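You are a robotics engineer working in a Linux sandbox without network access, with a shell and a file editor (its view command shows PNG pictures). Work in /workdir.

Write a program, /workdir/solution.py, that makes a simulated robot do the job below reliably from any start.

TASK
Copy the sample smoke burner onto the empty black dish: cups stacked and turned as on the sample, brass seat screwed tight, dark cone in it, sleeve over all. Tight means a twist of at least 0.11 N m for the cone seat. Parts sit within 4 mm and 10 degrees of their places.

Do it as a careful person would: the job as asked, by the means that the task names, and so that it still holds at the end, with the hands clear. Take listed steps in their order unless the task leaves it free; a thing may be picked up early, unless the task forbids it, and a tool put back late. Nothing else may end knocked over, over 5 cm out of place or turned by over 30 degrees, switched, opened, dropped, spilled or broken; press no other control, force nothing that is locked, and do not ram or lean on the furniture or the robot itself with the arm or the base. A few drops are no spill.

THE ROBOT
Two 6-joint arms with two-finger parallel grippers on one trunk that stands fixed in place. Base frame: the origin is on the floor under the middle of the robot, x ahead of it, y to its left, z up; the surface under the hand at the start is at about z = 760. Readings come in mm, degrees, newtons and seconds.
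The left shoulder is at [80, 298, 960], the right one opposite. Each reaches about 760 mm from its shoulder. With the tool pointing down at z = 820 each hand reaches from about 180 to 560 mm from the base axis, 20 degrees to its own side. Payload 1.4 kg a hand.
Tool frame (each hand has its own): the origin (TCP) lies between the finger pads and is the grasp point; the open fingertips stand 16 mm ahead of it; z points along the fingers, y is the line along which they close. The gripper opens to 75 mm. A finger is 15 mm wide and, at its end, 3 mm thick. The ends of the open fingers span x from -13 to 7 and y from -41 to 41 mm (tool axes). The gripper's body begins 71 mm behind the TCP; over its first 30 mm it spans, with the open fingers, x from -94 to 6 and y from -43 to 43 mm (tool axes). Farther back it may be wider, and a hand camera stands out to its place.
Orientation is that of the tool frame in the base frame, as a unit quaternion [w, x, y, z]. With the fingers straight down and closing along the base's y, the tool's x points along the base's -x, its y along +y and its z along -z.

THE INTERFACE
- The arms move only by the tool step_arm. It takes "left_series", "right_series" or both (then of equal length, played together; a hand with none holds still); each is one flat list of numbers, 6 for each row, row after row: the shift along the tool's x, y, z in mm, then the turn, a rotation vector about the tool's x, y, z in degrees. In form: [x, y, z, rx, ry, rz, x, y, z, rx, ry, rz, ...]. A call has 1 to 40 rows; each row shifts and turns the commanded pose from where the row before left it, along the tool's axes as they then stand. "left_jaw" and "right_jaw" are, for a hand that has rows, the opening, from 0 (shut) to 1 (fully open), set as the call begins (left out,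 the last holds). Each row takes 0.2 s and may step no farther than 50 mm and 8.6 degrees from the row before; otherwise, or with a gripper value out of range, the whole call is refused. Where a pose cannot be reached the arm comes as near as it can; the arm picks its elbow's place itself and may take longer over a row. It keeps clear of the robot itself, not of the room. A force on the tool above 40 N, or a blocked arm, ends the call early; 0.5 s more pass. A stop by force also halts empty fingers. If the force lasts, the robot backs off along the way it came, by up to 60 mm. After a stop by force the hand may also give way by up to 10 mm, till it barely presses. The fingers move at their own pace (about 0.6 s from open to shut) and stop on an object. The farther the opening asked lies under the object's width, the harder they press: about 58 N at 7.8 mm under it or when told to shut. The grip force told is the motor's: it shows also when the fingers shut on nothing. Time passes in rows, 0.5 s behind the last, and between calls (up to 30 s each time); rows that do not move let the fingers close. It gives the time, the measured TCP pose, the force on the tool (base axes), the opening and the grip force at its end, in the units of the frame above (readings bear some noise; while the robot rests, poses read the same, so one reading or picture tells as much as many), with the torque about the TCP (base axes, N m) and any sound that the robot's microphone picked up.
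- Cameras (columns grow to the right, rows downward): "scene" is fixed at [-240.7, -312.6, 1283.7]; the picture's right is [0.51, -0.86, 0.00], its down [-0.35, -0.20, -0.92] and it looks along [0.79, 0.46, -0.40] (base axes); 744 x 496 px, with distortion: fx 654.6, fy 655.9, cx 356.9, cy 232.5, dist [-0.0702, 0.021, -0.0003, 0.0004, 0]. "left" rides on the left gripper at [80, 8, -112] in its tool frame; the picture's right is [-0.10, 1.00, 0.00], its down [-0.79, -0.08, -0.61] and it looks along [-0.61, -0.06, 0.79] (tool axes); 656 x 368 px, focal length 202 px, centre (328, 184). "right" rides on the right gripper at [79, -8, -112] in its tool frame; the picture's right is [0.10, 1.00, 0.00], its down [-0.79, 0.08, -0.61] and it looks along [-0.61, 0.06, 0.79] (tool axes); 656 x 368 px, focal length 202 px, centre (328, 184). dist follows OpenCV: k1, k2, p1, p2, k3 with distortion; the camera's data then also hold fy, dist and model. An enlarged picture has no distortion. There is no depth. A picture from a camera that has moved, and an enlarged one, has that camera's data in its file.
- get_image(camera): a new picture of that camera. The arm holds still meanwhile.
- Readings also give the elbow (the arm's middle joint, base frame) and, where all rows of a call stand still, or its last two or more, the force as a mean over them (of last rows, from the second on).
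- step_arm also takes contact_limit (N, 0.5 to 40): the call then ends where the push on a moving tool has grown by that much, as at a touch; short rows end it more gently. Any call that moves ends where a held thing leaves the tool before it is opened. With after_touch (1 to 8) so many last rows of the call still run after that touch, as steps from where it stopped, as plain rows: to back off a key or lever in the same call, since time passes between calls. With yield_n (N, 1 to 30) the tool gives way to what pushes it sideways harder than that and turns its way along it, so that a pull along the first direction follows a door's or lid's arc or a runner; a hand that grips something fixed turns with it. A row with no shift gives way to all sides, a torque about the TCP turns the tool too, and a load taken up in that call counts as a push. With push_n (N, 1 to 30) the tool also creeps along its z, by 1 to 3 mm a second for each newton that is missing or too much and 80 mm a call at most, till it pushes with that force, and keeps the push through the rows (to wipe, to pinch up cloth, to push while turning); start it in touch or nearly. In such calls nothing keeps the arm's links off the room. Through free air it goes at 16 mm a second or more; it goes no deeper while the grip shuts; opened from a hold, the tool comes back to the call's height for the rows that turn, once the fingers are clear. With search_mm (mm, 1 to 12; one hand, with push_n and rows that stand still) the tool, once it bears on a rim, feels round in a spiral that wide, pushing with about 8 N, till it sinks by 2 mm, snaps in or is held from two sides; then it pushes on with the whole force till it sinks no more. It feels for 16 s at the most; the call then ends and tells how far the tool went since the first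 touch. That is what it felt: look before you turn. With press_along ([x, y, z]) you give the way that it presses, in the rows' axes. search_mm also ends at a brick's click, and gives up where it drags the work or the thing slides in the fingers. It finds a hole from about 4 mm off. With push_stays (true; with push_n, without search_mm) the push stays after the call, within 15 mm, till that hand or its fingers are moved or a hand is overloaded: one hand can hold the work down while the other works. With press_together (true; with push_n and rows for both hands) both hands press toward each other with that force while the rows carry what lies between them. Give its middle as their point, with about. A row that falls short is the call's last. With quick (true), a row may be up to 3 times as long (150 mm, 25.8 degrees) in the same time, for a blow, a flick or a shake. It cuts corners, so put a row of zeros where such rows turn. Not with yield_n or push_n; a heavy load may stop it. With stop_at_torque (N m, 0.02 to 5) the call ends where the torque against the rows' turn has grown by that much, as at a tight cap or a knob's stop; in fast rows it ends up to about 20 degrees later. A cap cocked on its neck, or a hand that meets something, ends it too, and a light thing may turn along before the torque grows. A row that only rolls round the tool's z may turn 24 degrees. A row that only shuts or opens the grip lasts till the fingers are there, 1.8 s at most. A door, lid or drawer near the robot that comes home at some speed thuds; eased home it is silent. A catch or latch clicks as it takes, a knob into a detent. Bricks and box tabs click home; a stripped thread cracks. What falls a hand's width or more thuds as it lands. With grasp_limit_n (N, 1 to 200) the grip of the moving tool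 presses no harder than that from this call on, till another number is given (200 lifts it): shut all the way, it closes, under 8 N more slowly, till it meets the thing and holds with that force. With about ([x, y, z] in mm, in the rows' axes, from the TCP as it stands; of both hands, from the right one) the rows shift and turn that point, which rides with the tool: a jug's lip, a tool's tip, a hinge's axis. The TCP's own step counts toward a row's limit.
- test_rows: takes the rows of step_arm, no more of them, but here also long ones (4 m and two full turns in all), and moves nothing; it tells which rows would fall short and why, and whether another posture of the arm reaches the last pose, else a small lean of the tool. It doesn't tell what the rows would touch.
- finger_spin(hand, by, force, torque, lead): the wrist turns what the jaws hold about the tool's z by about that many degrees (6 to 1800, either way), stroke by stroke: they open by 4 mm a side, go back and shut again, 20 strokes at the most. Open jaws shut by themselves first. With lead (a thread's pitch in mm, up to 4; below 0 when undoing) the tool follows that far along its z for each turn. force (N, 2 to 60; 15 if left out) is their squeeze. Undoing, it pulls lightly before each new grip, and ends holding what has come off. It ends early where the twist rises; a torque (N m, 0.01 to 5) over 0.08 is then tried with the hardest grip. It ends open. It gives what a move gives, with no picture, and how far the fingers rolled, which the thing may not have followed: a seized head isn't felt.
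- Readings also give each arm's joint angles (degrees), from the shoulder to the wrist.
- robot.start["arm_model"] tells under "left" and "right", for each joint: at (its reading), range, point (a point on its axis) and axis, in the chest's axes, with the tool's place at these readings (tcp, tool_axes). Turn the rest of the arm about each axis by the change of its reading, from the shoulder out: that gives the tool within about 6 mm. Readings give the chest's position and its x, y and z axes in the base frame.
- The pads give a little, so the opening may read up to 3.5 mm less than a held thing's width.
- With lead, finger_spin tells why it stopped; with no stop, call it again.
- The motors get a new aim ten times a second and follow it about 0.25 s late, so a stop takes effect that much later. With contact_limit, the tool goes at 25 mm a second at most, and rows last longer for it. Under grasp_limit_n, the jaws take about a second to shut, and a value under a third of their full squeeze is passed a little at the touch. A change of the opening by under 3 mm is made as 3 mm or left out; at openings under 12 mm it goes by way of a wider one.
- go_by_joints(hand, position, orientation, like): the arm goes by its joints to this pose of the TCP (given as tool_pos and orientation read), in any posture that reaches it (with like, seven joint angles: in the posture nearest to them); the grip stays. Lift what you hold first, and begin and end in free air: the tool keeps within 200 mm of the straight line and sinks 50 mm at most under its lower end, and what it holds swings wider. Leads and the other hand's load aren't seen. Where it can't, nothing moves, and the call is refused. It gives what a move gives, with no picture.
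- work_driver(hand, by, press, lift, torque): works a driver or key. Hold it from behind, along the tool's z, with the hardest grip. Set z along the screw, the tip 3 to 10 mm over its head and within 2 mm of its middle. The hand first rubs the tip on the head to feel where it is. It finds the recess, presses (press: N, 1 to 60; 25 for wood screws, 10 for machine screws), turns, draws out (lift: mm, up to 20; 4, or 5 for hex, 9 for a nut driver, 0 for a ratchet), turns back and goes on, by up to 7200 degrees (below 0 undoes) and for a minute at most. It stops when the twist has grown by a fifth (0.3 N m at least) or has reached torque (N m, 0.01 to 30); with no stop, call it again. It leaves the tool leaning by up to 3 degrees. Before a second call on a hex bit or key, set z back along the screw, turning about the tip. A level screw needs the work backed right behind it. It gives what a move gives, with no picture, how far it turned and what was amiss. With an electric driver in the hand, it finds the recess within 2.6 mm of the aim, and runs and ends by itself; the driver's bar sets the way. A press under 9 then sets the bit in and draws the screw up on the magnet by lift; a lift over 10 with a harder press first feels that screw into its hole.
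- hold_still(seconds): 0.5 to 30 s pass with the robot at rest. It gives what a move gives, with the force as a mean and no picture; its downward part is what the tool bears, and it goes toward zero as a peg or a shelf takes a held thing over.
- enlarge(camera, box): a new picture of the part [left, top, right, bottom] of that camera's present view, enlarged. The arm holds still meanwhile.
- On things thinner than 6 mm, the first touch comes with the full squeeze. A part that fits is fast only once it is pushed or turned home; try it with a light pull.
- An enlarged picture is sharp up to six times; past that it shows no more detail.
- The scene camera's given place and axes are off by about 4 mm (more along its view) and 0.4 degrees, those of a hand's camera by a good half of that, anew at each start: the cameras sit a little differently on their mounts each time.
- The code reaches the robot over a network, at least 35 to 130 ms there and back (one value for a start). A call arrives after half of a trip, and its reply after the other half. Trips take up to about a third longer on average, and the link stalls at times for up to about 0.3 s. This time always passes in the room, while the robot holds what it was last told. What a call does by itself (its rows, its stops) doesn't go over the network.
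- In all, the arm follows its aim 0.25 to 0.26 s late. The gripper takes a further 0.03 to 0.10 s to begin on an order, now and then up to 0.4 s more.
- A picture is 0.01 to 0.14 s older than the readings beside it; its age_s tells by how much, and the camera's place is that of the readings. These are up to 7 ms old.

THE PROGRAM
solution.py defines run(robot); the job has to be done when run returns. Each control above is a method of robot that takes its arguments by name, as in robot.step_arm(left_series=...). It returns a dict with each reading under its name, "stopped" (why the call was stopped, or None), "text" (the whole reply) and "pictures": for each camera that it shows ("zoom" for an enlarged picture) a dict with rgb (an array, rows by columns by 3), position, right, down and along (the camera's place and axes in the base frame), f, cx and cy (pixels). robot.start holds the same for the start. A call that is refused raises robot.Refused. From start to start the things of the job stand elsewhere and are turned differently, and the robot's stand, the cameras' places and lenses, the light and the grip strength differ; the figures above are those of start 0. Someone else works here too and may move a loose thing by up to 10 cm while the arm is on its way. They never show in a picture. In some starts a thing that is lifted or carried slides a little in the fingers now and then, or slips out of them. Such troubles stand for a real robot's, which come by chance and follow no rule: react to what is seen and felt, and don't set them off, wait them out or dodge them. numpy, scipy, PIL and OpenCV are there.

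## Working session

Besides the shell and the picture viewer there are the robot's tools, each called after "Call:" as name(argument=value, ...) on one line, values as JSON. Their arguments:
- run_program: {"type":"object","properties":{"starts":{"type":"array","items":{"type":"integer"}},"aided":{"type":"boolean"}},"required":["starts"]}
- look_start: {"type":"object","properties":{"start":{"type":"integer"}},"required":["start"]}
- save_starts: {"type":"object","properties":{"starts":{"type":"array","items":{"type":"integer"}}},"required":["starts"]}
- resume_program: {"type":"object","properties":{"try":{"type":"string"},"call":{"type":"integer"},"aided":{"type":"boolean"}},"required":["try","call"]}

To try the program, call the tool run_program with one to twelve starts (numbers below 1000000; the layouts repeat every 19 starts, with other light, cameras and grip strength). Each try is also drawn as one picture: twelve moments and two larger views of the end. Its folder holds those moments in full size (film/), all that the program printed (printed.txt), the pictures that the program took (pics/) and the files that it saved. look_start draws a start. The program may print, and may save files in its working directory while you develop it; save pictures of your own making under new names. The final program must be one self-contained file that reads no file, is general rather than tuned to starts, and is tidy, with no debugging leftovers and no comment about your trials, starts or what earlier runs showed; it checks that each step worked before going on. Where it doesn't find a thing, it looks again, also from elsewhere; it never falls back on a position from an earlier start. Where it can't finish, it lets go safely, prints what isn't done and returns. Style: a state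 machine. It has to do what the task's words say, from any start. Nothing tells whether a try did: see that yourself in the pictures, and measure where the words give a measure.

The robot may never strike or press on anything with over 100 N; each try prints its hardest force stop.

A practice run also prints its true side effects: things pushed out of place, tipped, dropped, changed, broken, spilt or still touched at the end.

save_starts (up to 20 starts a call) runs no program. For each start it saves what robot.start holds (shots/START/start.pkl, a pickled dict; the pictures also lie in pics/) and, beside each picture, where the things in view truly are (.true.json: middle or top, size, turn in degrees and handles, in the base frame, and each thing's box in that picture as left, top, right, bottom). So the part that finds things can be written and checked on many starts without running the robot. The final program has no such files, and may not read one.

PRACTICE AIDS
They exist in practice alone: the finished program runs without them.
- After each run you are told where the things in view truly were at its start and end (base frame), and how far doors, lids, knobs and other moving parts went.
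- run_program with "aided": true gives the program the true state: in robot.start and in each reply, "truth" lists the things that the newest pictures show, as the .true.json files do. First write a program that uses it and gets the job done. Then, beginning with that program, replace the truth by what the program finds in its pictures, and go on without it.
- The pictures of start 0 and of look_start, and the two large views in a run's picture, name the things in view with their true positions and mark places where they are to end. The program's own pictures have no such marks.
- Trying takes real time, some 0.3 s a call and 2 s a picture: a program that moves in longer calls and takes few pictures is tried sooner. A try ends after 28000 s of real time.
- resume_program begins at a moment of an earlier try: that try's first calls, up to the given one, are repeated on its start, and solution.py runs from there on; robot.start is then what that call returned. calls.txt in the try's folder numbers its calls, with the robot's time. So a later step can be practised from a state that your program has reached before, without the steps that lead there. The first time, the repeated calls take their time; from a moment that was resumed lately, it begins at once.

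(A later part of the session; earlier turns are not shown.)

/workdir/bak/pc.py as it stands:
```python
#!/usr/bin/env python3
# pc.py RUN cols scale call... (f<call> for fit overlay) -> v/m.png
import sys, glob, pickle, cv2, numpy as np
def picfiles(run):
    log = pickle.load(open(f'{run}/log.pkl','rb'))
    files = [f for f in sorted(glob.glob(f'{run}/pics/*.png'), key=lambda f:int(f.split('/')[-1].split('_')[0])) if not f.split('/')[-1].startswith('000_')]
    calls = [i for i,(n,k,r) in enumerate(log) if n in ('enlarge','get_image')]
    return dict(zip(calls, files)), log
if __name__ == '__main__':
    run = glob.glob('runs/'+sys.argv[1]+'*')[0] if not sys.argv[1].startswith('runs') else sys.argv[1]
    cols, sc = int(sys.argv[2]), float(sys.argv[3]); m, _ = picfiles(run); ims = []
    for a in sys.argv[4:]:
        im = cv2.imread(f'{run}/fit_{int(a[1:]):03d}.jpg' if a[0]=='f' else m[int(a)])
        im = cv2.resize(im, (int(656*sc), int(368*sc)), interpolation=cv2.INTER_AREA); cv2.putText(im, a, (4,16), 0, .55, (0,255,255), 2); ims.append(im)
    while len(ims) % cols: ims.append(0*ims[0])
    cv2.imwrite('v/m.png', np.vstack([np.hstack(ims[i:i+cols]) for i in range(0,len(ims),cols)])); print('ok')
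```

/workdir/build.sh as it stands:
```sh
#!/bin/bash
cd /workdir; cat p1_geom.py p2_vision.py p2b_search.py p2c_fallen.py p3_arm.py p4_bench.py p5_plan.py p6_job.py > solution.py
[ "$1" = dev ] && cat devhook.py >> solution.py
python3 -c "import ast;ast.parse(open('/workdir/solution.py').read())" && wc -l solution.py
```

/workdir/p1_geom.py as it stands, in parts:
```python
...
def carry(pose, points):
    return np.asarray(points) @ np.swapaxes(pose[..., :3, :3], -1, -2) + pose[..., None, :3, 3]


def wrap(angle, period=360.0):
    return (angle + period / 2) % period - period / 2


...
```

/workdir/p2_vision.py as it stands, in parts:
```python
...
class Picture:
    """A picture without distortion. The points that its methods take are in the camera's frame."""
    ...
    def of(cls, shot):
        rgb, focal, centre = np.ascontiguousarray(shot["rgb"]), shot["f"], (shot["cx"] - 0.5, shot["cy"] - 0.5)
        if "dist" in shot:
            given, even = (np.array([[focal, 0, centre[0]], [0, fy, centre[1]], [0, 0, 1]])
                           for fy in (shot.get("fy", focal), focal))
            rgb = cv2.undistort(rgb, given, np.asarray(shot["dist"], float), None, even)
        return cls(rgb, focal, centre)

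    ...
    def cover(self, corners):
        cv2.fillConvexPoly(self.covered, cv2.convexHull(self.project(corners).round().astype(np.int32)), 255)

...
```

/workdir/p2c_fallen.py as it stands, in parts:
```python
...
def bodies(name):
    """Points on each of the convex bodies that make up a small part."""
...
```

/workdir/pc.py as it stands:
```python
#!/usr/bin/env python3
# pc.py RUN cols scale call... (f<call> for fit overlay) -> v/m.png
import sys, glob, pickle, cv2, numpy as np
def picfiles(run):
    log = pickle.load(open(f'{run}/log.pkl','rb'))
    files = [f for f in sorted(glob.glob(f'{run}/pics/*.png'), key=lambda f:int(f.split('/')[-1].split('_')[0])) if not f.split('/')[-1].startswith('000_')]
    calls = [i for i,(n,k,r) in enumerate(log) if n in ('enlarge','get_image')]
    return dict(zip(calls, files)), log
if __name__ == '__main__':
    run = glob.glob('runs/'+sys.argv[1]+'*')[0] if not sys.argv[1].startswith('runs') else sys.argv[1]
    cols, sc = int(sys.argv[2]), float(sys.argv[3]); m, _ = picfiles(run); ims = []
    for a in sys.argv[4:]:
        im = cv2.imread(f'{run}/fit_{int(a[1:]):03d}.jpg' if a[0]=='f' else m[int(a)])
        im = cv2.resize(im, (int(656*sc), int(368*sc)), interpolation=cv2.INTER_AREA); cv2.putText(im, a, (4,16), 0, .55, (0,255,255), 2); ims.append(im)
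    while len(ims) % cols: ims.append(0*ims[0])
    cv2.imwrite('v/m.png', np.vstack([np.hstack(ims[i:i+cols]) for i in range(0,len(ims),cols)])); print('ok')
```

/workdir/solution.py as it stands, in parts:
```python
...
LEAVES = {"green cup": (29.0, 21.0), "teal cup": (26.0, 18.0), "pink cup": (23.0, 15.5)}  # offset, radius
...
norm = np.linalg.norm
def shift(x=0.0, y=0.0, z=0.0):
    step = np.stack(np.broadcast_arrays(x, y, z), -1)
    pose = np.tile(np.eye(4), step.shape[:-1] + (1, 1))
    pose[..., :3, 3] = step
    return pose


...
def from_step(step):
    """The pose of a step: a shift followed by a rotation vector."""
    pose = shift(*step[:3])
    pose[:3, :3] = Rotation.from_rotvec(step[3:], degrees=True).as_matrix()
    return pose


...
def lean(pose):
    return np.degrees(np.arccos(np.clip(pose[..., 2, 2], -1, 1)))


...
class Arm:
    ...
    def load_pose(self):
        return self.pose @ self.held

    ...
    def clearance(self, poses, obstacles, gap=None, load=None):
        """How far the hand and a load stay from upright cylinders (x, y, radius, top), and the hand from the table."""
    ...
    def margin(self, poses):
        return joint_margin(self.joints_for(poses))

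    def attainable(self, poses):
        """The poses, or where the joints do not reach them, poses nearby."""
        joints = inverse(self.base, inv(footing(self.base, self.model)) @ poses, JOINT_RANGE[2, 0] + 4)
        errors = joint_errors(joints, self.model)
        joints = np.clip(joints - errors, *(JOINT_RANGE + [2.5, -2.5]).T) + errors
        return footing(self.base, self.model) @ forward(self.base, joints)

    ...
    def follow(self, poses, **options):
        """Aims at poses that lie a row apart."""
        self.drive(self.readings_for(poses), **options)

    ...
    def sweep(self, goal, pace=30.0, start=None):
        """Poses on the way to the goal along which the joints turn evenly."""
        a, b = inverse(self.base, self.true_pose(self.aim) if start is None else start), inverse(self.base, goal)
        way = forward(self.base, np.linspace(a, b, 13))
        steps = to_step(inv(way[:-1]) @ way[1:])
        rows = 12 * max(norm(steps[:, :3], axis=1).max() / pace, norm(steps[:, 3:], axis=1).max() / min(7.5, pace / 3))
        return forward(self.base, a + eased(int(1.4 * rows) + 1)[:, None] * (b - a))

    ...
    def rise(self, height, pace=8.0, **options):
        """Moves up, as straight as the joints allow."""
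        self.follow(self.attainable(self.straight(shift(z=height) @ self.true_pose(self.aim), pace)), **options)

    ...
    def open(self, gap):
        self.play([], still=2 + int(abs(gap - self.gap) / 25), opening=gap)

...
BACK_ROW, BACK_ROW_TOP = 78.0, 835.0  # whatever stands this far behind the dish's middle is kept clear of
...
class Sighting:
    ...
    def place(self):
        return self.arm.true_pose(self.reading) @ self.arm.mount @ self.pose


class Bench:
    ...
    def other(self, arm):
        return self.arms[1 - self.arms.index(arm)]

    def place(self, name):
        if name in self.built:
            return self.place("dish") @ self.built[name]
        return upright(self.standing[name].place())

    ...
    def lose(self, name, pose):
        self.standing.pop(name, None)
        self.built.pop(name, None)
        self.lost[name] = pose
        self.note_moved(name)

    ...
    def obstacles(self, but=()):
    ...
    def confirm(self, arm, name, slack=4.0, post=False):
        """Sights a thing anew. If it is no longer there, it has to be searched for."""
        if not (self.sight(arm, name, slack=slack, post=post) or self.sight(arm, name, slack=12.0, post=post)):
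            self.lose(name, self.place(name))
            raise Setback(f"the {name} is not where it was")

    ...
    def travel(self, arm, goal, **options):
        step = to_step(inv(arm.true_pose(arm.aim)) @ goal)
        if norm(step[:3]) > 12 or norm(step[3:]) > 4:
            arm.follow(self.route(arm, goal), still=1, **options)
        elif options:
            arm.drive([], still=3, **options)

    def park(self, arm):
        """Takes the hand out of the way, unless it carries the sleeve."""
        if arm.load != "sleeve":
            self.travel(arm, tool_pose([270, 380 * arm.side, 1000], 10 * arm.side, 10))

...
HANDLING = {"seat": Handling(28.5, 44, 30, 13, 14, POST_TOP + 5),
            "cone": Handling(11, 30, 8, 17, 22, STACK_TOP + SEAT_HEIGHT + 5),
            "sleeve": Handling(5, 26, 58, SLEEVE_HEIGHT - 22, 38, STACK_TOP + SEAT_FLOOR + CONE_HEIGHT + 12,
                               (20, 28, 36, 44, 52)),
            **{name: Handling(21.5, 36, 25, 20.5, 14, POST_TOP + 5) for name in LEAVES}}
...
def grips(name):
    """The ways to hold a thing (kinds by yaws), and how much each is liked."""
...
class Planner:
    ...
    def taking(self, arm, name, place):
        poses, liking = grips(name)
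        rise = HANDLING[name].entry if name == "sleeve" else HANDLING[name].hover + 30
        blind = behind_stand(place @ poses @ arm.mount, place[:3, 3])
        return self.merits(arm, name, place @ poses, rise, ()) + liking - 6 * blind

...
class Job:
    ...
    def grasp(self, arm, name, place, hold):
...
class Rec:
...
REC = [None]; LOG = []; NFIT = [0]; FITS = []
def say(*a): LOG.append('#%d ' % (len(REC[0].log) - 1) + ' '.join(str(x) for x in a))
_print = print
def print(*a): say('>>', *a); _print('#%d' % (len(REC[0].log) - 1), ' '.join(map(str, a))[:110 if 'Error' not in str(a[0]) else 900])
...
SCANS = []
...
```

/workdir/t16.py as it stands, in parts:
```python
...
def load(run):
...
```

```bash
cd /workdir && cat > e9.py <<'EOF'


def run(robot):
    r = REC[0] = Rec(robot); job = Job(r); bench = job.bench
    rng = np.random.default_rng(int(abs(robot.start['left_tool_pos'][0] * 10 + robot.start['right_tool_pos'][1] * 1000)))
    def until_fetch(state):
        for _ in range(22):
            say('==', state.__name__)
            try: state = state()
            except (Setback, robot.Refused) as e: print(state.__name__, e); state = job.recover
            if state.__name__ == 'fetch': return True
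    try:
        job.design = [("green cup", 0), ("teal cup", -90), ("pink cup", 180)]; job.read_dish = lambda: setattr(bench, 'home', bench.place('dish')) or job.take_stock
        until_fetch(job.begin)
        x, y = bench.place("dish")[:2, 3]
        bench.back_row = [(x + BACK_ROW + 1000, y - 40, 1000, BACK_ROW_TOP)]
        for name in rng.permutation([str(rng.choice(list(LEAVES))), "seat", "cone"]):
            name = str(name)
            try:
                h = HANDLING[name]; place = bench.place(name)
                merits = np.array([job.planner.taking(arm, name, place) for arm in bench.arms])
                hand, *index = np.unravel_index(merits.argmax(), merits.shape)
                arm, hold = bench.arms[hand], grips(name)[0][tuple(index)]
                bench.park(bench.other(arm))
                bench.travel(arm, shift(z=h.hover + 30) @ place @ hold, opening=h.opening + 6)
                bench.confirm(arm, name)
                job.grasp(arm, name, bench.place(name), hold)
                arm.rise(100)
                if rng.random() < 0.3:
                    d = (place - bench.place('dish'))[:2, 3]; d = bench.place('dish')[:2, 3] + 40 * d / norm(d) - arm.load_pose[:2, 3]
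                    bench.travel(arm, arm.attainable(shift(*d, 10) @ arm.pose))
                p = arm.load_pose[:3, 3]
                for k in range(1500):
                    R = from_step(np.r_[0, 0, 0, rng.normal(size=3) * 70])
                    goal = shift(*p) @ R @ shift(*-p) @ arm.pose
                    if lean(goal @ arm.held) < 110 * (1 - k / 2500) or arm.margin(goal) < 3: continue
                    way = arm.sweep(goal)
                    if arm.margin(way).min() > 3 and arm.clearance(way, bench.obstacles(), 60).min() > 8:
                        arm.follow(way, still=2); break
                say('drop', name, 'lean %.0f' % lean(arm.load_pose), arm.load_pose[:3, 3])
                arm.open(50); arm.load = None; bench.lose(name, arm.load_pose, True); arm.rise(40)
                ok = until_fetch(job.take_stock); print('RESULT', name, ok)
                if not ok: break
            except (Setback, robot.Refused) as e:
                print('setback', name, e); break
    except Exception: say(traceback.format_exc()); _print(traceback.format_exc()[-150:])
    finally:
        pickle.dump(r.log, open('log.pkl', 'wb')); pickle.dump((FITS, SCANS), open('fits.pkl', 'wb')); open('trace.txt', 'w').write('\n'.join(LOG) + '\n')
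EOF
./build.sh dev && cat e9.py >> solution.py
```

```text
2402 solution.py
```

Call:
run_program(starts=[1,2,3,5], aided=true)

```text
start 1: the program ran to its end; ended at 293 s after 171 calls; force stops 0; side effects: none; picture: runs/022_start1/film.png
truly, at the start (base frame, mm): burner dish middle [528.0, 47.0, 809.0], turned -89.0 degrees; large leaf cup middle [408.0, -172.0, 772.0], turned 129.0 degrees; medium leaf cup middle [386.0, 264.0, 772.0], turned 92.0 degrees; small leaf cup middle [440.0, 164.0, 772.0], turned 68.0 degrees; backflow cone middle [417.0, 99.0, 776.0], turned -29.0 degrees; wind sleeve middle [544.0, -126.0, 830.0], turned 98.0 degrees; cone seat middle [413.0, -86.0, 769.0], turned 23.0 degrees; sample burner middle [571.0, 218.0, 846.0], turned -86.0 degrees
truly, at the end (base frame, mm): burner dish middle [511.0, -1.0, 809.0], turned -91.0 degrees; large leaf cup middle [420.0, -214.0, 772.0], turned -148.0 degrees; medium leaf cup middle [386.0, 264.0, 772.0], turned 92.0 degrees; small leaf cup middle [440.0, 164.0, 772.0], turned 68.0 degrees; backflow cone middle [416.0, 95.0, 776.0], turned -166.0 degrees; wind sleeve middle [544.0, -126.0, 830.0], turned 98.0 degrees; cone seat middle [397.0, -94.0, 769.0], turned 84.0 degrees; incense cone middle [684.0, -148.0, 783.0], turned -30.0 degrees; incense cone middle [682.0, -168.0, 783.0], turned -70.0 degrees; incense cone middle [680.0, -187.0, 783.0], turned -110.0 degrees; incense cone middle [679.0, -206.0, 783.0], turned -150.0 degrees; incense cone middle [703.0, -150.0, 783.0], turned 170.0 degrees; incense cone middle [701.0, -169.0, 783.0], turned 130.0 degrees; incense cone middle [700.0, -189.0, 783.0], turned 90.0 degrees; tub lid middle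 [710.0, -180.0, 817.0], turned 85.0 degrees; broken cone middle [699.0, 9.0, 781.0], turned 140.0 degrees
truly, parts that move: ink pad lid turns from 0 (shut) to 170 (open) degrees: -0 at the start, -0 to -0 on the way, -0 at the end
#87 RESULT green cup True
#111 RESULT cone True
#171 RESULT seat True

start 2: the program ran to its end; ended at 252 s after 206 calls; force stops 0; side effects: none; picture: runs/022_start2/film.png
truly, at the start (base frame, mm): burner dish middle [438.0, -63.0, 809.0], turned -84.0 degrees; large leaf cup middle [352.0, -227.0, 772.0], turned -99.0 degrees; medium leaf cup middle [334.0, 76.0, 772.0], turned 136.0 degrees; small leaf cup middle [355.0, -383.0, 772.0], turned -109.0 degrees; backflow cone middle [400.0, 78.0, 776.0], turned 88.0 degrees; wind sleeve middle [465.0, -307.0, 830.0], turned 95.0 degrees; cone seat middle [475.0, -191.0, 769.0], turned -161.0 degrees; sample burner middle [496.0, 131.0, 846.0], turned -94.0 degrees; incense cone middle [579.0, -306.0, 783.0], turned -150.0 degrees; broken cone middle [599.0, -91.0, 781.0], turned 140.0 degrees; reject bowl middle [605.0, -100.0, 794.0], turned 90.0 degrees
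truly, at the end (base frame, mm): burner dish middle [438.0, -63.0, 809.0], turned -84.0 degrees; large leaf cup middle [352.0, -227.0, 772.0], turned -99.0 degrees; medium leaf cup middle [334.0, 76.0, 772.0], turned 136.0 degrees; small leaf cup middle [367.0, -364.0, 772.0], turned -107.0 degrees; backflow cone middle [403.0, 103.0, 766.0], turned -22.0 degrees; wind sleeve middle [465.0, -307.0, 830.0], turned 95.0 degrees; cone seat middle [475.0, -191.0, 769.0], turned -161.0 degrees; incense cone middle [579.0, -306.0, 783.0], turned -150.0 degrees; incense cone middle [580.0, -287.0, 783.0], turned -110.0 degrees; incense cone middle [582.0, -268.0, 783.0], turned -70.0 degrees; incense cone middle [598.0, -308.0, 783.0], turned 50.0 degrees; incense cone middle [600.0, -289.0, 783.0], turned 90.0 degrees; incense cone middle [584.0, -248.0, 783.0], turned -30.0 degrees; tub lid middle [610.0, -280.0, 817.0], turned 85.0 degrees; incense cone middle [601.0, -269.0, 783.0], turned 130.0 degrees; packed tub middle [610.0, -280.0, 789.0], turned 85.0 degrees
truly, parts that move: ink pad lid turns from 0 (shut) to 170 (open) degrees: -0 at the start, -0 to -0 on the way, -0 at the end
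#114 pick_up the fingers missed the cone
#199 RESULT cone True
#206 setback pink cup the right arm stopped early (stopped in row 13 (right hand): the held thing left the tool; th

start 3: the program ran to its end; ended at 377 s after 226 calls; force stops 0; side effects: none; picture: runs/022_start3/film.png
truly, at the start (base frame, mm): burner dish middle [493.0, -22.0, 809.0], turned -84.0 degrees; large leaf cup middle [377.0, -210.0, 772.0], turned 2.0 degrees; medium leaf cup middle [415.0, 181.0, 772.0], turned -85.0 degrees; small leaf cup middle [371.0, 75.0, 772.0], turned 139.0 degrees; backflow cone middle [384.0, -30.0, 776.0], turned 142.0 degrees; wind sleeve middle [520.0, -244.0, 830.0], turned 0.0 degrees; cone seat middle [380.0, -110.0, 769.0], turned -34.0 degrees; incense cone middle [634.0, -198.0, 783.0], turned -30.0 degrees; incense cone middle [632.0, -218.0, 783.0], turned -70.0 degrees; incense cone middle [630.0, -237.0, 783.0], turned -110.0 degrees; tub lid middle [660.0, -230.0, 817.0], turned 85.0 degrees; incense cone middle [629.0, -256.0, 783.0], turned -150.0 degrees; incense cone middle [653.0, -200.0, 783.0], turned 170.0 degrees; incense cone middle [651.0, -219.0, 783.0], turned 130.0 degrees; reject bowl middle [655.0, -50.0, 794.0], turned 90.0 degrees; incense cone middle [650.0, -239.0, 783.0], turned 90.0 degrees
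truly, at the end (base frame, mm): burner dish middle [480.0, -89.0, 809.0], turned -84.0 degrees; large leaf cup middle [377.0, -210.0, 772.0], turned 2.0 degrees; medium leaf cup middle [415.0, 181.0, 772.0], turned -85.0 degrees; small leaf cup middle [348.0, 186.0, 772.0], turned 180.0 degrees; backflow cone middle [364.0, -58.0, 776.0], turned -92.0 degrees; wind sleeve middle [520.0, -244.0, 830.0], turned 0.0 degrees; cone seat middle [370.0, -99.0, 769.0], turned 179.0 degrees; sample burner middle [527.0, 152.0, 846.0], turned -89.0 degrees; ink pad lid middle [716.0, 185.0, 778.0], turned to -0.0 degrees (shut 0.0, open 170.0); ink pad middle [716.0, 185.0, 768.0], turned 90.0 degrees; broken cone middle [649.0, -41.0, 781.0], turned 140.0 degrees; reject bowl middle [655.0, -50.0, 794.0], turned 90.0 degrees; incense cone middle [629.0, -256.0, 783.0], turned -150.0 degrees; incense cone middle [630.0, -237.0, 783.0], turned -110.0 degrees
truly, parts that move: ink pad lid turns from 0 (shut) to 170 (open) degrees: -0 at the start, -0 to -0 on the way, -0 at the end
#153 RESULT cone True
#173 RESULT seat True
#226 RESULT pink cup True

start 5: the program ran to its end; ended at 336 s after 253 calls; force stops 0; side effects: none; picture: runs/022_start5/film.png
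truly, at the start (base frame, mm): burner dish middle [540.0, -118.0, 809.0], turned -95.0 degrees; large leaf cup middle [421.0, -187.0, 772.0], turned -178.0 degrees; medium leaf cup middle [417.0, 67.0, 772.0], turned -41.0 degrees; small leaf cup middle [419.0, -95.0, 772.0], turned 168.0 degrees; backflow cone middle [437.0, -21.0, 776.0], turned 143.0 degrees; wind sleeve middle [547.0, -306.0, 830.0], turned 81.0 degrees; cone seat middle [432.0, -265.0, 769.0], turned -153.0 degrees; incense cone middle [684.0, -298.0, 783.0], turned -30.0 degrees; incense cone middle [682.0, -318.0, 783.0], turned -70.0 degrees; sample burner middle [555.0, 65.0, 846.0], turned -79.0 degrees; incense cone middle [680.0, -337.0, 783.0], turned -110.0 degrees
truly, at the end (base frame, mm): burner dish middle [540.0, -118.0, 809.0], turned -95.0 degrees; large leaf cup middle [421.0, -187.0, 772.0], turned -178.0 degrees; medium leaf cup middle [478.0, -48.0, 772.0], turned -158.0 degrees; small leaf cup middle [419.0, -95.0, 772.0], turned 167.0 degrees; backflow cone middle [452.0, -79.0, 766.0], turned 171.0 degrees; wind sleeve middle [547.0, -306.0, 830.0], turned 81.0 degrees; cone seat middle [437.0, -269.0, 769.0], turned -68.0 degrees; sample burner middle [555.0, 65.0, 846.0], turned -79.0 degrees
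truly, parts that move: ink pad lid turns from 0 (shut) to 170 (open) degrees: -0 at the start, -0 to -0 on the way, -0 at the end
#89 RESULT seat True
#114 RESULT teal cup True
#253 RESULT cone True
```

```bash
cd /workdir && for s in 2 5; do echo "--- $s"; sed -n '/drop cone/,$p' runs/022_start$s/trace.txt | grep -v "settled\|== take_stock\|leaf " | cut -c1-135 | head -64; done
```

```text
--- 2
#89 drop cone lean 104 [400.6  75.4 859.8]
#91 == search
#99 fit_fallen 0.64 lean 102 low -1 [0.65, 0.62, 0.68]
#99 examine cone [393.0  73.4 770.0] True [402.3  76.4 768.8] lean 102 lying
#99 == pick_up
#99 righting right rel 57 tool 45
#103 r cone NO sup 0.73 n60 col 0.20 d [-0.3 -2.8 -0.2  0.0] at [400.2  78.3 768.7] h 10 lean 99.5 
#106 r cone OK sup 0.68 n60 col 0.89 d [-1.4 -1.1  1.7  0.1] at [400.1  75.7 769.6] h 17 lean 102.4 
#111 !! [] stopped in row 1 (right hand): the held thing left the tool; the commanded pose is now the measured one
#112 r shut 0.0
#114 >> pick_up the fingers missed the cone
#114 == recover
#116 == search
#125 fit_fallen 0.26 lean 95 low -2 [0.25, 0.46, 0.26]
#125 examine cone [428.3  74.4 770.0] False [402.3  76.4 768.8] lean 102 
#127 examine cone [400.3 108.4 770.0] False [402.3  76.4 768.8] lean 102 
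#131 examine cone [432.3 170.4 770.0] False [402.3  76.4 768.8] lean 102 
#137 examine cone [434.3 188.4 770.0] False [402.3  76.4 768.8] lean 102 
#144 examine cone [446.3 -31.6 770.0] False [402.3  76.4 768.8] lean 102 
#149 l cone NO sup 0.27 n60 col 0.67 d [ 20.9 -10.6   0.1   0.0] at [425.3  72.3 760.1] h 17 lean 0.1 
#150 cand cone [(368, -82), (404, 106), (210, 70), (434, 192)]
#151 l cone NO sup 0.26 n60 col 0.11 d [-3.2 -2.5  0.2 -0.0] at [365.7 -85.3 760.2] h 17 lean 0.0 
#152 l cone NO sup 0.32 n60 col 0.53 d [2.3 1.6 0.0 0.0] at [405.7 108.2 760.0] h 17 lean 0.0 
#153 l cone NO sup 0.37 n60 col 0.94 d [ 7.9  0.8 -0.2  0.0] at [217.3  73.1 759.8] h 17 lean 0.3 
#155 l cone NO sup 0.23 n60 col 0.13 d [ 8.4 13.2  0.0 -0.0] at [406.5  91.5 760.0] h 17 lean 0.1 
#156 cand cone [(376, -102), (406, 108), (370, -84), (430, 190)]
#157 l cone NO sup 0.29 n60 col 0.34 d [-3.2  9.7 -0.4 -0.0] at [370.1 -93.7 759.6] h 17 lean 0.1 
#158 l cone NO sup 0.33 n60 col 0.24 d [0.0 5.3 0.1 0.1] at [404.5 113.0 760.1] h 17 lean 0.1 
#159 l cone NO sup 0.38 n60 col 0.21 d [-2.6 -2.0  0.1  0.0] at [368.1 -86.7 760.1] h 17 lean 0.3 
#161 l cone NO sup 0.26 n60 col 0.00 d [-19.8  22.3  -0.4   0.0] at [376.9  92.1 759.6] h 17 lean 0.4 
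#162 cand cone [(402, 102), (244, 136), (424, 84), (434, 190)]
#163 l cone NO sup 0.38 n60 col 0.30 d [ 5.5  6.8 -0.2  0.0] at [405.3 110.1 759.8] h 17 lean 0.1 
#164 l cone NO sup 0.29 n60 col 0.97 d [4.1 1.7 0.0 0.0] at [247.4 138.8 760.0] h 17 lean 0.2 
#165 l cone NO sup 0.27 n60 col 0.08 d [-3.4  9.1 -0.6  0.0] at [418.1  91.8 759.4] h 17 lean 0.1 
#167 cand cone [(238, -310), (238, -382), (222, -322), (238, -346)]
#168 l cone NO sup 0.47 n60 col 0.97 d [-0.1 -2.4  0.2  0.0] at [ 238.6 -312.4  760.2] h 17 lean 0.4 
#169 l cone NO sup 0.41 n60 col 1.00 d [-0.0 -1.1  0.1 -0.0] at [ 238.3 -383.1  760.1] h 17 lean 0.3 
#170 l cone NO sup 0.34 n60 col 1.00 d [-2.5 -3.6  0.4  0.1] at [ 220.7 -326.2  760.4] h 17 lean 0.1 
#171 cand cone [(240, -392), (238, -448), (238, -470), (374, -104)]
#172 l cone NO sup 0.48 n60 col 1.00 d [-2.0 -0.9  0.0 -0.0] at [ 238.3 -393.5  760.0] h 17 lean 0.5 
#173 l cone NO sup 0.46 n60 col 1.00 d [ 0.8  2.0 -0.5  0.0] at [ 238.2 -445.9  759.5] h 17 lean 0.2 
#174 l cone NO sup 0.44 n60 col 0.87 d [ 1.3  3.7 -0.6 -0.0] at [ 238.1 -466.1  759.4] h 17 lean 0.3 
#175 cand cone [(242, -22), (242, -4), (224, 128), (240, -78)]
#176 l cone NO sup 0.36 n60 col 1.00 d [-2.1 -3.1  0.4  0.0] at [240.9 -25.5 760.4] h 17 lean 0.4 
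#177 l cone NO sup 0.35 n60 col 0.88 d [-0.6 -5.6  0.3  0.0] at [243.0  -9.5 760.3] h 17 lean 0.5 
#178 l cone NO sup 0.37 n33 col 0.99 d [-0.1  0.5 -0.0  0.0] at [223.8 128.4 760.0] h 17 lean 0.0 
#179 cand cone [(426, 74), (428, 116), (430, 150), (532, 66)]
#180 l cone NO sup 0.33 n60 col 0.56 d [ 3.8 -1.0  0.2 -0.0] at [429.9  74.1 760.2] h 17 lean 0.1 
#181 l cone NO sup 0.28 n53 col 0.78 d [8.9 3.6 0.5 0.0] at [435.5 122.0 760.5] h 17 lean 0.0 
#182 l cone NO sup 0.29 n60 col 0.78 d [  4.4 -12.9   0.6  -0.0] at [437.9 138.9 760.6] h 17 lean 0.3 
#183 cand cone [(434, 192), (242, 196)]
#184 l cone NO sup 0.31 n60 col 0.19 d [ 9.1 -2.6  0.7  0.0] at [443.5 192.2 760.7] h 17 lean 0.2 
#185 l cone NO sup 0.51 n28 col 0.56 d [-0.9  1.7  0.1  0.0] at [240.6 197.3 760.1] h 17 lean 0.3 
#186 cand cone [(436, 192)]
#187 l cone NO sup 0.35 n60 col 0.50 d [ 2.9 -0.3  0.2 -0.0] at [438.9 192.5 760.2] h 17 lean 0.1 
#189 cand cone [(376, -104)]
#190 l cone NO sup 0.28 n60 col 0.70 d [-2.3  2.4 -0.1 -0.0] at [ 373.1 -102.4  759.9] h 17 lean 0.2 
#191 cand cone []
#192 cand cone [(426, 76), (432, 192), (400, 108), (374, -98)]
#193 l cone NO sup 0.40 n60 col 0.66 d [ 1.4 -1.5  0.1  0.0] at [427.7  75.0 760.1] h 17 lean 0.1 
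#194 l cone NO sup 0.24 n60 col 0.47 d [-5.7 -4.0 -0.5 -0.0] at [427.7 186.5 759.5] h 17 lean 0.1 
#195 l cone NO sup 0.25 n60 col 0.42 d [5.8 1.4 0.4 0.0] at [405.1 111.0 760.4] h 17 lean 0.1 
#196 cand cone [(430, 190)]
#197 l cone NO sup 0.23 n60 col 0.50 d [ 6.9 -0.9  0.6 -0.0] at [436.9 191.1 760.6] h 17 lean 0.3 
--- 5
#123 drop cone lean 87 [464.6 -51.0 848.3]
#125 == search
#135 examine cone [499.1  -6.0 770.0] False [465.1 -50.0 847.1] lean 87 
#141 examine cone [443.1 -76.0 770.0] False [465.1 -50.0 847.1] lean 87 
#147 examine cone [589.1  -4.0 770.0] False [465.1 -50.0 847.1] lean 87 
#152 examine cone [327.1  14.0 770.0] False [465.1 -50.0 847.1] lean 87 
#159 examine cone [325.1 -88.0 770.0] False [465.1 -50.0 847.1] lean 87 
#161 r cone NO sup 0.33 n60 col 0.00 d [ -6.2 -24.5  -0.4  -0.0] at [440.9 -57.2 759.6] h -59 lean 0.5 
#162 cand cone [(444, -74), (524, -12), (260, 280), (246, 394)]
#163 r cone NO sup 0.40 n60 col 0.42 d [ 0.1 -0.1  0.2  0.0] at [444.0 -74.1 760.2] h -59 lean 0.8 
#164 r cone NO sup 0.31 n49 col 0.16 d [ -4.2 -11.7  -1.0   0.0] at [511.8 -14.4 759.0] h -59 lean 0.2 
#165 r cone NO sup 0.34 n60 col 0.89 d [0.1 1.6 0.0 0.0] at [261.4 280.7 760.0] h -59 lean 0.2 
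#167 r cone NO sup 0.46 n60 col 0.09 d [  9.9 -24.3  -0.3  -0.0] at [449.2 -71.0 759.7] h -59 lean 0.5 
#168 cand cone [(452, -88), (478, 112), (500, -2), (218, 212)]
#169 r cone NO sup 0.36 n60 col 0.20 d [-10.1   3.6   0.8   0.1] at [450.0 -77.5 760.8] h -59 lean 1.1 
#170 r cone NO sup 0.29 n60 col 0.00 d [-3.8 -4.2  0.3  0.0] at [472.5 113.2 760.3] h -59 lean 0.4 
#171 r cone NO sup 0.35 n56 col 0.36 d [ 5.2  3.5  0.1 -0.0] at [505.7  -4.7 760.1] h -59 lean 0.2 
#173 r cone NO sup 0.36 n21 col 0.00 d [12.2 23.6  0.3 -0.0] at [491.6 -48.5 760.3] h -59 lean 0.2 
#174 cand cone [(478, 112), (446, -64), (448, -82), (318, -400)]
#175 r cone NO sup 0.29 n60 col 0.76 d [ 0.3 -0.1  0.0  0.1] at [478.0 111.7 760.0] h -59 lean 0.0 
#176 r cone NO sup 0.35 n50 col 0.02 d [10.3  4.4  0.9  0.0] at [455.0 -70.6 760.9] h -59 lean 0.6 
#177 r cone NO sup 0.42 n47 col 0.00 d [ -5.8 -10.6  -0.5  -0.0] at [435.9 -82.4 759.5] h -59 lean 0.4 
#180 cand cone [(252, -338), (258, -408), (260, -432)]
#181 l cone NO sup 0.31 n60 col 0.78 d [-2.0 -2.4 -0.1  0.0] at [ 248.9 -337.5  759.9] h -59 lean 0.2 
#182 l cone NO sup 0.22 n60 col 0.94 d [-4.1  1.3 -0.7  0.0] at [ 257.0 -403.8  759.3] h -59 lean 0.2 
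#183 l cone NO sup 0.28 n60 col 0.85 d [ 0.3  0.1  0.1 -0.0] at [ 260.2 -432.2  760.1] h -59 lean 0.0 
#184 cand cone [(264, -464), (262, -442), (258, -410), (274, -410)]
#185 l cone NO sup 0.27 n60 col 0.99 d [-3.3  0.8 -0.5  0.0] at [ 263.0 -460.7  759.5] h -59 lean 0.1 
#186 l cone NO sup 0.23 n60 col 0.89 d [-0.0 -0.1 -0.0  0.0] at [ 261.9 -442.0  760.0] h -59 lean 0.1 
#187 l cone NO sup 0.21 n60 col 0.91 d [-1.9 -0.4 -0.2 -0.0] at [ 256.7 -408.6  759.8] h -59 lean 0.0 
#188 cand cone [(252, 114), (298, 106), (298, 124)]
#189 l cone NO sup 0.29 n60 col 0.66 d [-1.7 -1.8 -0.1 -0.0] at [249.6 114.5 759.9] h -59 lean 0.0 
#190 l cone NO sup 0.22 n60 col 0.07 d [ 8.3 -5.1 -0.0  0.0] at [297.8  96.2 760.0] h -59 lean 0.1 
#191 l cone NO sup 0.15 n60 col 0.70 d [ 2.2 -1.7  0.0 -0.0] at [297.6 121.2 760.0] h -59 lean 0.2 
#192 cand cone [(498, -4), (478, 108), (440, -82), (580, -4)]
#193 l cone NO sup 0.25 n60 col 0.75 d [ 2.0 -0.4  0.0  0.0] at [498.7  -6.0 760.0] h -59 lean 0.2 
#194 l cone NO sup 0.42 n37 col 0.54 d [ 1.6 -2.4 -0.2  0.0] at [476.7 105.5 759.8] h -59 lean 0.2 
#195 l cone NO sup 0.37 n60 col 0.22 d [-8.3 -0.9 -0.7 -0.0] at [435.0 -75.3 759.3] h -59 lean 0.1 
#196 cand cone []
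#197 cand cone []
#199 cand cone [(444, -64), (500, -8), (444, -84)]
#200 l cone NO sup 0.29 n54 col 0.23 d [ 9.1  1.8  0.5 -0.1] at [450.2 -70.9 760.5] h -59 lean 0.2 
#201 l cone NO sup 0.30 n60 col 0.46 d [2.7 6.6 0.6 0.0] at [507.1  -7.0 760.6] h -59 lean 0.4 
#202 l cone NO sup 0.31 n55 col 0.00 d [-11.4  -7.6  -0.8   0.0] at [431.6 -78.1 759.2] h -59 lean 0.1 
#203 cand cone [(506, -6), (618, -148), (648, 14)]
#204 l cone NO sup 0.31 n60 col 0.10 d [4.6 9.3 0.9 0.0] at [516.4  -5.2 760.9] h -59 lean 0.5 
#205 l cone NO sup 0.23 n60 col 0.07 d [ 1.4 -3.6 -0.1  0.0] at [ 615.6 -151.0  759.9] h -59 lean 0.2 
#206 l cone NO sup 0.30 n60 col 0.00 d [-5.7  6.2  0.3 -0.0] at [650.4  22.1 760.3] h -59 lean 0.3 
#207 cand cone [(310, 66), (502, -6), (306, 46), (446, -62)]
#208 l cone NO sup 0.12 n60 col 0.60 d [ 0.1  0.1 -0.1 -0.0] at [310.1  66.0 759.9] h -59 lean 0.1 
#209 l cone NO sup 0.31 n60 col 0.15 d [5.6 9.5 0.9 0.0] at [513.1  -6.0 760.9] h -59 lean 0.7 
#210 l cone NO sup 0.18 n60 col 0.75 d [ 0.1 -1.3  0.0  0.0] at [304.9  45.2 760.0] h -59 lean 0.1 
#211 cand cone [(506, -6), (478, 110), (610, 12)]
#212 l cone NO sup 0.33 n60 col 0.10 d [4.5 9.4 0.9 0.0] at [516.4  -5.1 760.9] h -59 lean 0.4 
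#213 l cone NO sup 0.41 n60 col 0.15 d [ 1.9 11.4  0.9 -0.0] at [488.8 114.2 760.9] h -59 lean 0.7 
#214 l cone NO sup 0.33 n60 col 0.05 d [  1.9 -12.7  -1.0   0.0] at [600.0   3.9 759.0] h -59 lean 0.0 
#215 cand cone [(198, 398), (198, 428), (170, 402)]
#216 l cone NO sup 0.27 n60 col 1.00 d [-14.6   8.6   2.1   0.2] at [197.9 415.0 762.1] h -59 lean 0.1 
#217 l cone NO sup 0.23 n60 col 0.96 d [ 5.8 -2.3 -0.9 -0.0] at [199.0 421.8 759.1] h -59 lean 0.2 
#218 l cone NO sup 0.20 n60 col 1.00 d [-10.6   2.1   1.2  -0.0] at [166.4 412.2 761.2] h -59 lean 0.0 
#219 cand cone []
#221 cand cone []
#222 cand cone [(308, -402), (294, -196), (310, -454), (300, -308)]
#223 l cone NO sup 0.31 n60 col 0.97 d [ 0.4  0.1  0.1 -0.0] at [ 308.3 -402.3  760.1] h -59 lean 0.2 
```

```bash
cd /workdir && for s in 2 5; do grep -B7 "RESULT cone" runs/022_start$s/trace.txt | cut -c1-130; done; cat pf.py; python3 pf.py 4 0.5 0 022_2:p103 022_2:p106 022_2:p121 022_2:p123 022_5:p127 022_5:p141 022_5:p137 022_5:p143 2>&1 | tail -3
```

```text
#194 l cone NO sup 0.24 n60 col 0.47 d [-5.7 -4.0 -0.5 -0.0] at [427.7 186.5 759.5] h 17 lean 0.1 
#195 l cone NO sup 0.25 n60 col 0.42 d [5.8 1.4 0.4 0.0] at [405.1 111.0 760.4] h 17 lean 0.1 
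#196 cand cone [(430, 190)]
#197 l cone NO sup 0.23 n60 col 0.50 d [ 6.9 -0.9  0.6 -0.0] at [436.9 191.1 760.6] h 17 lean 0.3 
#198 cand cone [(170, 406), (246, 160)]
#199 l cone OK sup 0.62 n60 col 1.00 d [-1.3  7.2  0.7 -0.0] at [166.6 412.5 760.7] h 17 lean 2.2 
#199 == take_stock
#199 >> RESULT cone True
#248 cand cone [(322, 204), (266, 236), (382, 210), (294, 220)]
#249 l cone NO sup 0.30 n60 col 0.51 d [-5.8 -5.9 -0.4 -0.0] at [314.0 206.0 759.6] h -59 lean 0.6 
#250 l cone NO sup 0.29 n60 col 0.39 d [ 2.4  7.5 -0.1 -0.0] at [273.7 237.7 759.9] h -59 lean 0.1 
#251 l cone NO sup 0.39 n60 col 0.07 d [ 3.4  6.6  0.4 -0.0] at [389.4 210.4 760.4] h -59 lean 0.2 
#252 cand cone [(444, 238), (478, 230), (496, 228), (372, 210)]
#253 l cone OK sup 0.58 n60 col 0.87 d [ 0.0 -0.2 -0.1  0.0] at [443.8 237.8 759.9] h -59 lean 0.5 
#253 == take_stock
#253 >> RESULT cone True
#!/usr/bin/env python3
# pf.py cols scale crop run:call ... (fit overlays; run:pcall = raw picture)
import sys,cv2,numpy as np,glob
from pc import picfiles
cols,sc,crop=int(sys.argv[1]),float(sys.argv[2]),int(sys.argv[3]); ims=[]
for a in sys.argv[4:]:
    r,c=a.split(':'); r='runs/'+r.replace('_','_start')
    im=cv2.imread(picfiles(r)[0][int(c[1:])] if c[0]=='p' else f'{r}/fit_{int(c):03d}.jpg')
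    im=cv2.resize(im,(656,368))[:,crop:656-crop]; im=cv2.resize(im,None,fx=sc,fy=sc,interpolation=cv2.INTER_AREA); cv2.putText(im,a,(4,14),0,.5,(0,255,255),2); ims.append(im)
while len(ims)%cols: ims.append(0*ims[0])
cv2.imwrite('v/m.png',np.vstack([np.hstack(ims[i:i+cols]) for i in range(0,len(ims),cols)])); print('ok')
    im=cv2.imread(picfiles(r)[0][int(c[1:])] if c[0]=='p' else f'{r}/fit_{int(c):03d}.jpg')
                  ~~~~~~~~~~~~~~^^^^^^^^^^^^
KeyError: 127
```

```bash
cd /workdir && python3 - <<'EOF'
from pc import picfiles
for r,a,b in (('runs/022_start2',99,128),('runs/022_start5',125,145)):
    print([k for k in picfiles(r)[0] if a<=k<=b])
EOF
python3 - <<'EOF'
import subprocess
from pc import picfiles
A=[f'022_2:p{k}' for k in picfiles('runs/022_start2')[0] if 103<=k<=127][:8]+[f'022_5:p{k}' for k in picfiles('runs/022_start5')[0] if 125<=k<=143][:8]
subprocess.run(['python3','pf.py','4','0.55','0',*A])
EOF
```

```text
[99, 103, 106, 119, 121, 123, 125, 127]
[129, 131, 133, 135, 137, 139, 141, 143, 145]
ok
```

View /workdir/v/m.png

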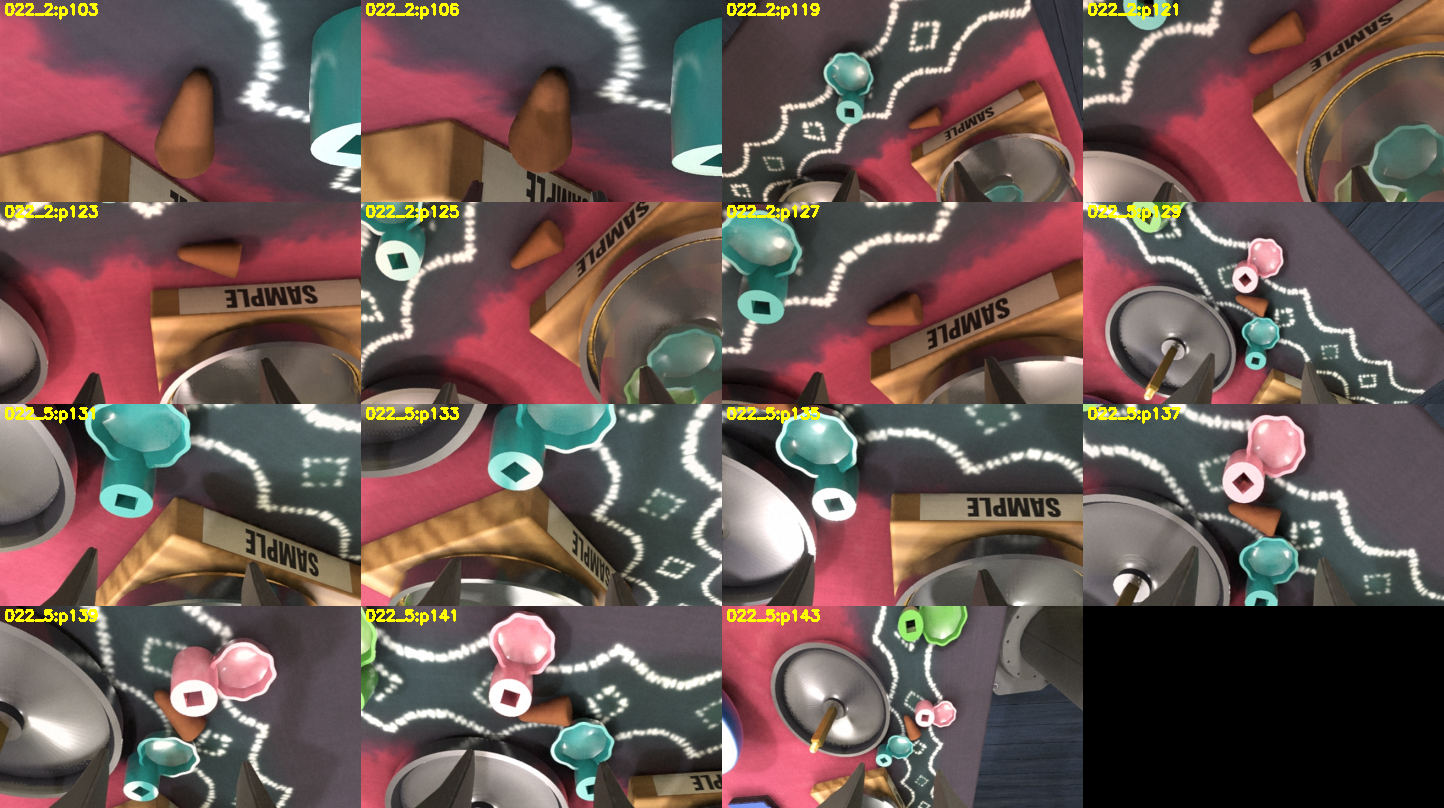

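```bash
cd /workdir && sed -n '/^#99 righting/,/^#116/p' runs/022_start2/trace.txt | cut -c1-150; python3 - <<'EOF'
import pickle,numpy as np
L=pickle.load(open('runs/022_start2/log.pkl','rb'))
for k in range(99,116):
    n,a,r=L[k]; t=[t for t in r.get('truth',[]) if t['name']=='backflow cone']
    print(k,n,r.get('right_tool_pos'),r.get('right_finger_gap'),r.get('right_ft_force'),{x:y for x,y in a.items() if 'series' not in x and x not in('camera','box')},[(x['centre'],x['tilt'],x['yaw']) for x in t])
EOF
for s in 1 3 5; do grep -h "righting\|shut\|spot\|lower\|fit_fallen\|drop" runs/022_start$s/trace.txt | cut -c1-75 | tr '\n' '|'; echo; done
```

```text
#99 righting right rel 57 tool 45
#102 r settled [ 0.7 -0.3 -0.0  0.1  0.1 -0.0] F [ 0.5 -0.6  1.2]
#103 r cone NO sup 0.73 n60 col 0.20 d [-0.3 -2.8 -0.2  0.0] at [400.2  78.3 768.7] h 10 lean 99.5 
#105 r settled [ 1.1  0.4 -0.7 -0.1 -0.0 -0.1] F [-1.8 -1.1  1.4]
#106 r cone OK sup 0.68 n60 col 0.89 d [-1.4 -1.1  1.7  0.1] at [400.1  75.7 769.6] h 17 lean 102.4 
#110 r settled [0.8 0.3 0.2 0.0 0.1 0.2] F [-0.1  1.8  0.9]
#111 !! [] stopped in row 1 (right hand): the held thing left the tool; the commanded pose is now the measured one
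#112 r shut 0.0
#114 >> pick_up the fingers missed the cone
#114 == recover
#116 == take_stock
99 enlarge None None None {} [([391.0, 67.0, 766.0], 101, -38.0)]
100 step_arm [268.9, -378.8, 999.1] 75.0 [0.7, 0.1, 0.5] {} [([391.0, 67.0, 766.0], 101, -38.0)]
101 step_arm [394.7, 60.4, 835.9] 26.1 [1.2, 1.3, 0.8] {'right_jaw': 0.3466666666666667} [([391.0, 67.0, 766.0], 101, -38.0)]
102 step_arm [393.2, 59.8, 812.5] 26.1 [0.5, -0.6, 1.2] {} [([391.0, 67.0, 766.0], 101, -38.0)]
103 enlarge None None None {} [([391.0, 67.0, 766.0], 101, -38.0)]
104 step_arm [391.0, 60.8, 795.3] 26.1 [0.3, -0.9, 1.0] {} [([391.0, 67.0, 766.0], 101, -38.0)]
105 step_arm [392.1, 59.6, 794.6] 26.1 [-1.8, -1.1, 1.4] {} [([391.0, 67.0, 766.0], 101, -38.0)]
106 enlarge None None None {} [([391.0, 67.0, 766.0], 101, -38.0)]
107 step_arm [391.7, 60.7, 774.2] 26.1 [1.0, 0.2, 1.1] {} [([391.0, 67.0, 766.0], 101, -38.0)]
108 step_arm [390.2, 59.6, 772.7] 26.1 [0.9, -0.6, 1.5] {} [([391.0, 67.0, 766.0], 101, -38.0)]
109 step_arm [390.1, 59.7, 772.7] 26.1 [0.6, 0.3, 0.8] {} [([391.0, 67.0, 766.0], 101, -38.0)]
110 step_arm [390.2, 59.7, 773.0] 26.1 [-0.1, 1.8, 0.9] {} [([391.0, 67.0, 766.0], 101, -38.0)]
111 step_arm [390.5, 60.5, 773.6] 0.0 [1.0, 0.7, 0.9] {'grasp_limit_n': 8, 'right_jaw': 0.0} [([403.0, 103.0, 766.0], 101, -21.0)]
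112 step_arm [390.4, 60.4, 773.4] 0.0 [-0.3, -0.2, -0.4] {} [([403.0, 103.0, 766.0], 101, -22.0)]
113 step_arm [390.4, 60.3, 773.4] 30.0 [-0.4, 0.3, -0.2] {'right_jaw': 0.4} [([403.0, 103.0, 766.0], 101, -22.0)]
114 step_arm [389.7, 59.5, 799.0] 30.0 [-0.7, 0.2, -1.1] {} [([403.0, 103.0, 766.0], 101, -22.0)]
115 step_arm [389.8, 59.5, 799.0] 30.0 [-0.2, 0.1, -1.1] {} [([403.0, 103.0, 766.0], 101, -22.0)]
#74 r shut 21.2|#76 drop green cup lean 83 [ 418.7 -187.9  854.3]|#86 fit_fallen 0.67 lean 0 low 2 [0.33, 0.67, 0.34]|#98 l shut 11.5|#100 drop cone lean 85 [417.7  98.4 859.8]|#110 fit_fallen 0.80 lean 0 low 1 [0.77, 0.82, 0.87]|#119 r shut 28.1|#122 drop seat lean 73 [493.6   6.7 852.5]|#134 fit_fallen 0.67 lean 54 low 9 [0.48, 0.65, 0.43]|#134 righting right rel 30 tool 24|#145 r shut 28.1|#146 spot [398.0 -94.1 760.0] h -80 lean 0|#160 lower 4.4 [398.7 -93.9 761.4] down 6.5|#170 fit_fallen 0.66 lean 0 low 1 [0.79, 0.62, 0.55]|
#73 r shut 12.5|#75 drop cone lean 79 [382.3 -30.9 855.3]|#85 fit_fallen 0.81 lean 104 low 1 [0.86, 0.75, 0.81]|#85 righting right rel 96 tool 15|#94 r shut 14.7|#95 spot [363.3 -58.7 766.5] h -96 lean 60|#106 lower 7.0 [364.0 -60.0 770.6] down 6.2|#116 fit_fallen 0.60 lean 102 low 3 [0.62, 0.58, 0.66]|#116 righting right rel 69 tool 34|#126 r shut 14.3|#127 spot [363.3 -58.7 763.7] h -60 lean 30|#142 lower 2.5 [363.6 -58.3 763.2] down 7.0|#152 fit_fallen 0.86 lean 1 low -1 [0.8, 0.91, 0.86]|#160 r shut 28.2|#162 drop seat lean 70 [ 376.4 -114.6  850.3]|#172 fit_fallen 0.70 lean 0 low 1 [0.56, 0.61, 0.62]|#180 l shut 21.3|#182 drop pink cup lean 79 [379.2  67.4 850.5]|#192 fit_fallen 0.65 lean 91 low 1 [0.66, 0.64, 0.66]|#192 righting left rel 42 tool 49|#202 l shut 21.1|#203 spot [363.4 186.5 760.0] h 180 lean 0|#215 lower 2.3 [363.4 187.8 759.3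] down 6.8|#225 fit_fallen 0.67 lean 1 low 0 [0.66, 0.61, 0.71]|
#76 r shut 28.2|#78 drop seat lean 84 [ 426.6 -264.2  850.7]|#88 fit_fallen 0.64 lean 1 low 2 [0.54, 0.65, 0.71]|#98 l shut 21.3|#101 drop teal cup lean 84 [467.8 -44.3 842.7]|#113 fit_fallen 0.62 lean 0 low 3 [0.66, 0.62, 0.38]|#120 l shut 13.2|#123 drop cone lean 87 [464.6 -51.0 848.3]|
```

```bash
cd /workdir && cat > t32.py <<'EOF'
from t26 import *
# colour statistics of parts inside their fitted outline, from earlier runs
import collections
S=collections.defaultdict(list)
for run in sorted(glob.glob('runs/01[5-7]_*')+glob.glob('runs/02[0-2]_*')):
    try: F,_=pickle.load(open(run+'/fits.pkl','rb')); files,L=picfiles(run)
    except Exception: continue
    seen=collections.Counter()
    for call,h,name,ok,sup,col,cam,pose,ld in F:
        if name in('cone','seat') and sup>.65 and call in files and seen[name,h]<2:
            seen[name,h]+=1; shot=dict(list(L[call][2]['pictures'].values())[0]); shot['rgb']=cv2.imread(files[call])[:,:,::-1].copy(); p=Picture.of(shot)
            p.cover(carry(pose,bodies(name)[0]*[.8,.8,.9]+[0,0,1.5])); px=p.rgb[p.covered>0]
            if len(px)<200: continue
            hsv=cv2.cvtColor(px[:,None].astype(np.float32)/255,cv2.COLOR_RGB2HSV)[:,0]; hsv[:,0]=wrap(hsv[:,0])
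            S[name].append(np.percentile(hsv,[15,50,90],axis=0).T.ravel())
for n,v in S.items(): print(n,len(v)); print(np.percentile(v,[2,50,98],axis=0))
for f,box in (('p123',(330,85,400,125)),('p123',(300,230,350,300)),('p123',(285,165,310,190))):
    im=cv2.imread(picfiles('runs/022_start2')[0][123])[box[1]:box[3],box[0]:box[2],::-1]; print(np.median(cv2.cvtColor(im.astype(np.float32)/255,cv2.COLOR_RGB2HSV).reshape(-1,3),0))
EOF
python3 t32.py
```

```text
seat 96
[[13.18 34.74 41.63  0.05  0.21  0.75  0.31  0.5   0.85]
 [35.   43.19 54.51  0.37  0.59  0.81  0.47  0.9   0.99]
 [39.27 58.96 67.11  0.64  0.72  0.88  0.94  1.    1.  ]]
cone 85
[[14.04 18.7  20.1   0.06  0.12  0.56  0.13  0.15  0.29]
 [20.26 21.43 22.94  0.58  0.6   0.65  0.27  0.33  0.43]
 [24.65 36.   67.7   0.68  0.7   0.74  0.41  0.51  0.62]]
[19.2   0.66  0.58]
[26.36  0.58  0.66]
[24.71  0.69  0.38]
```

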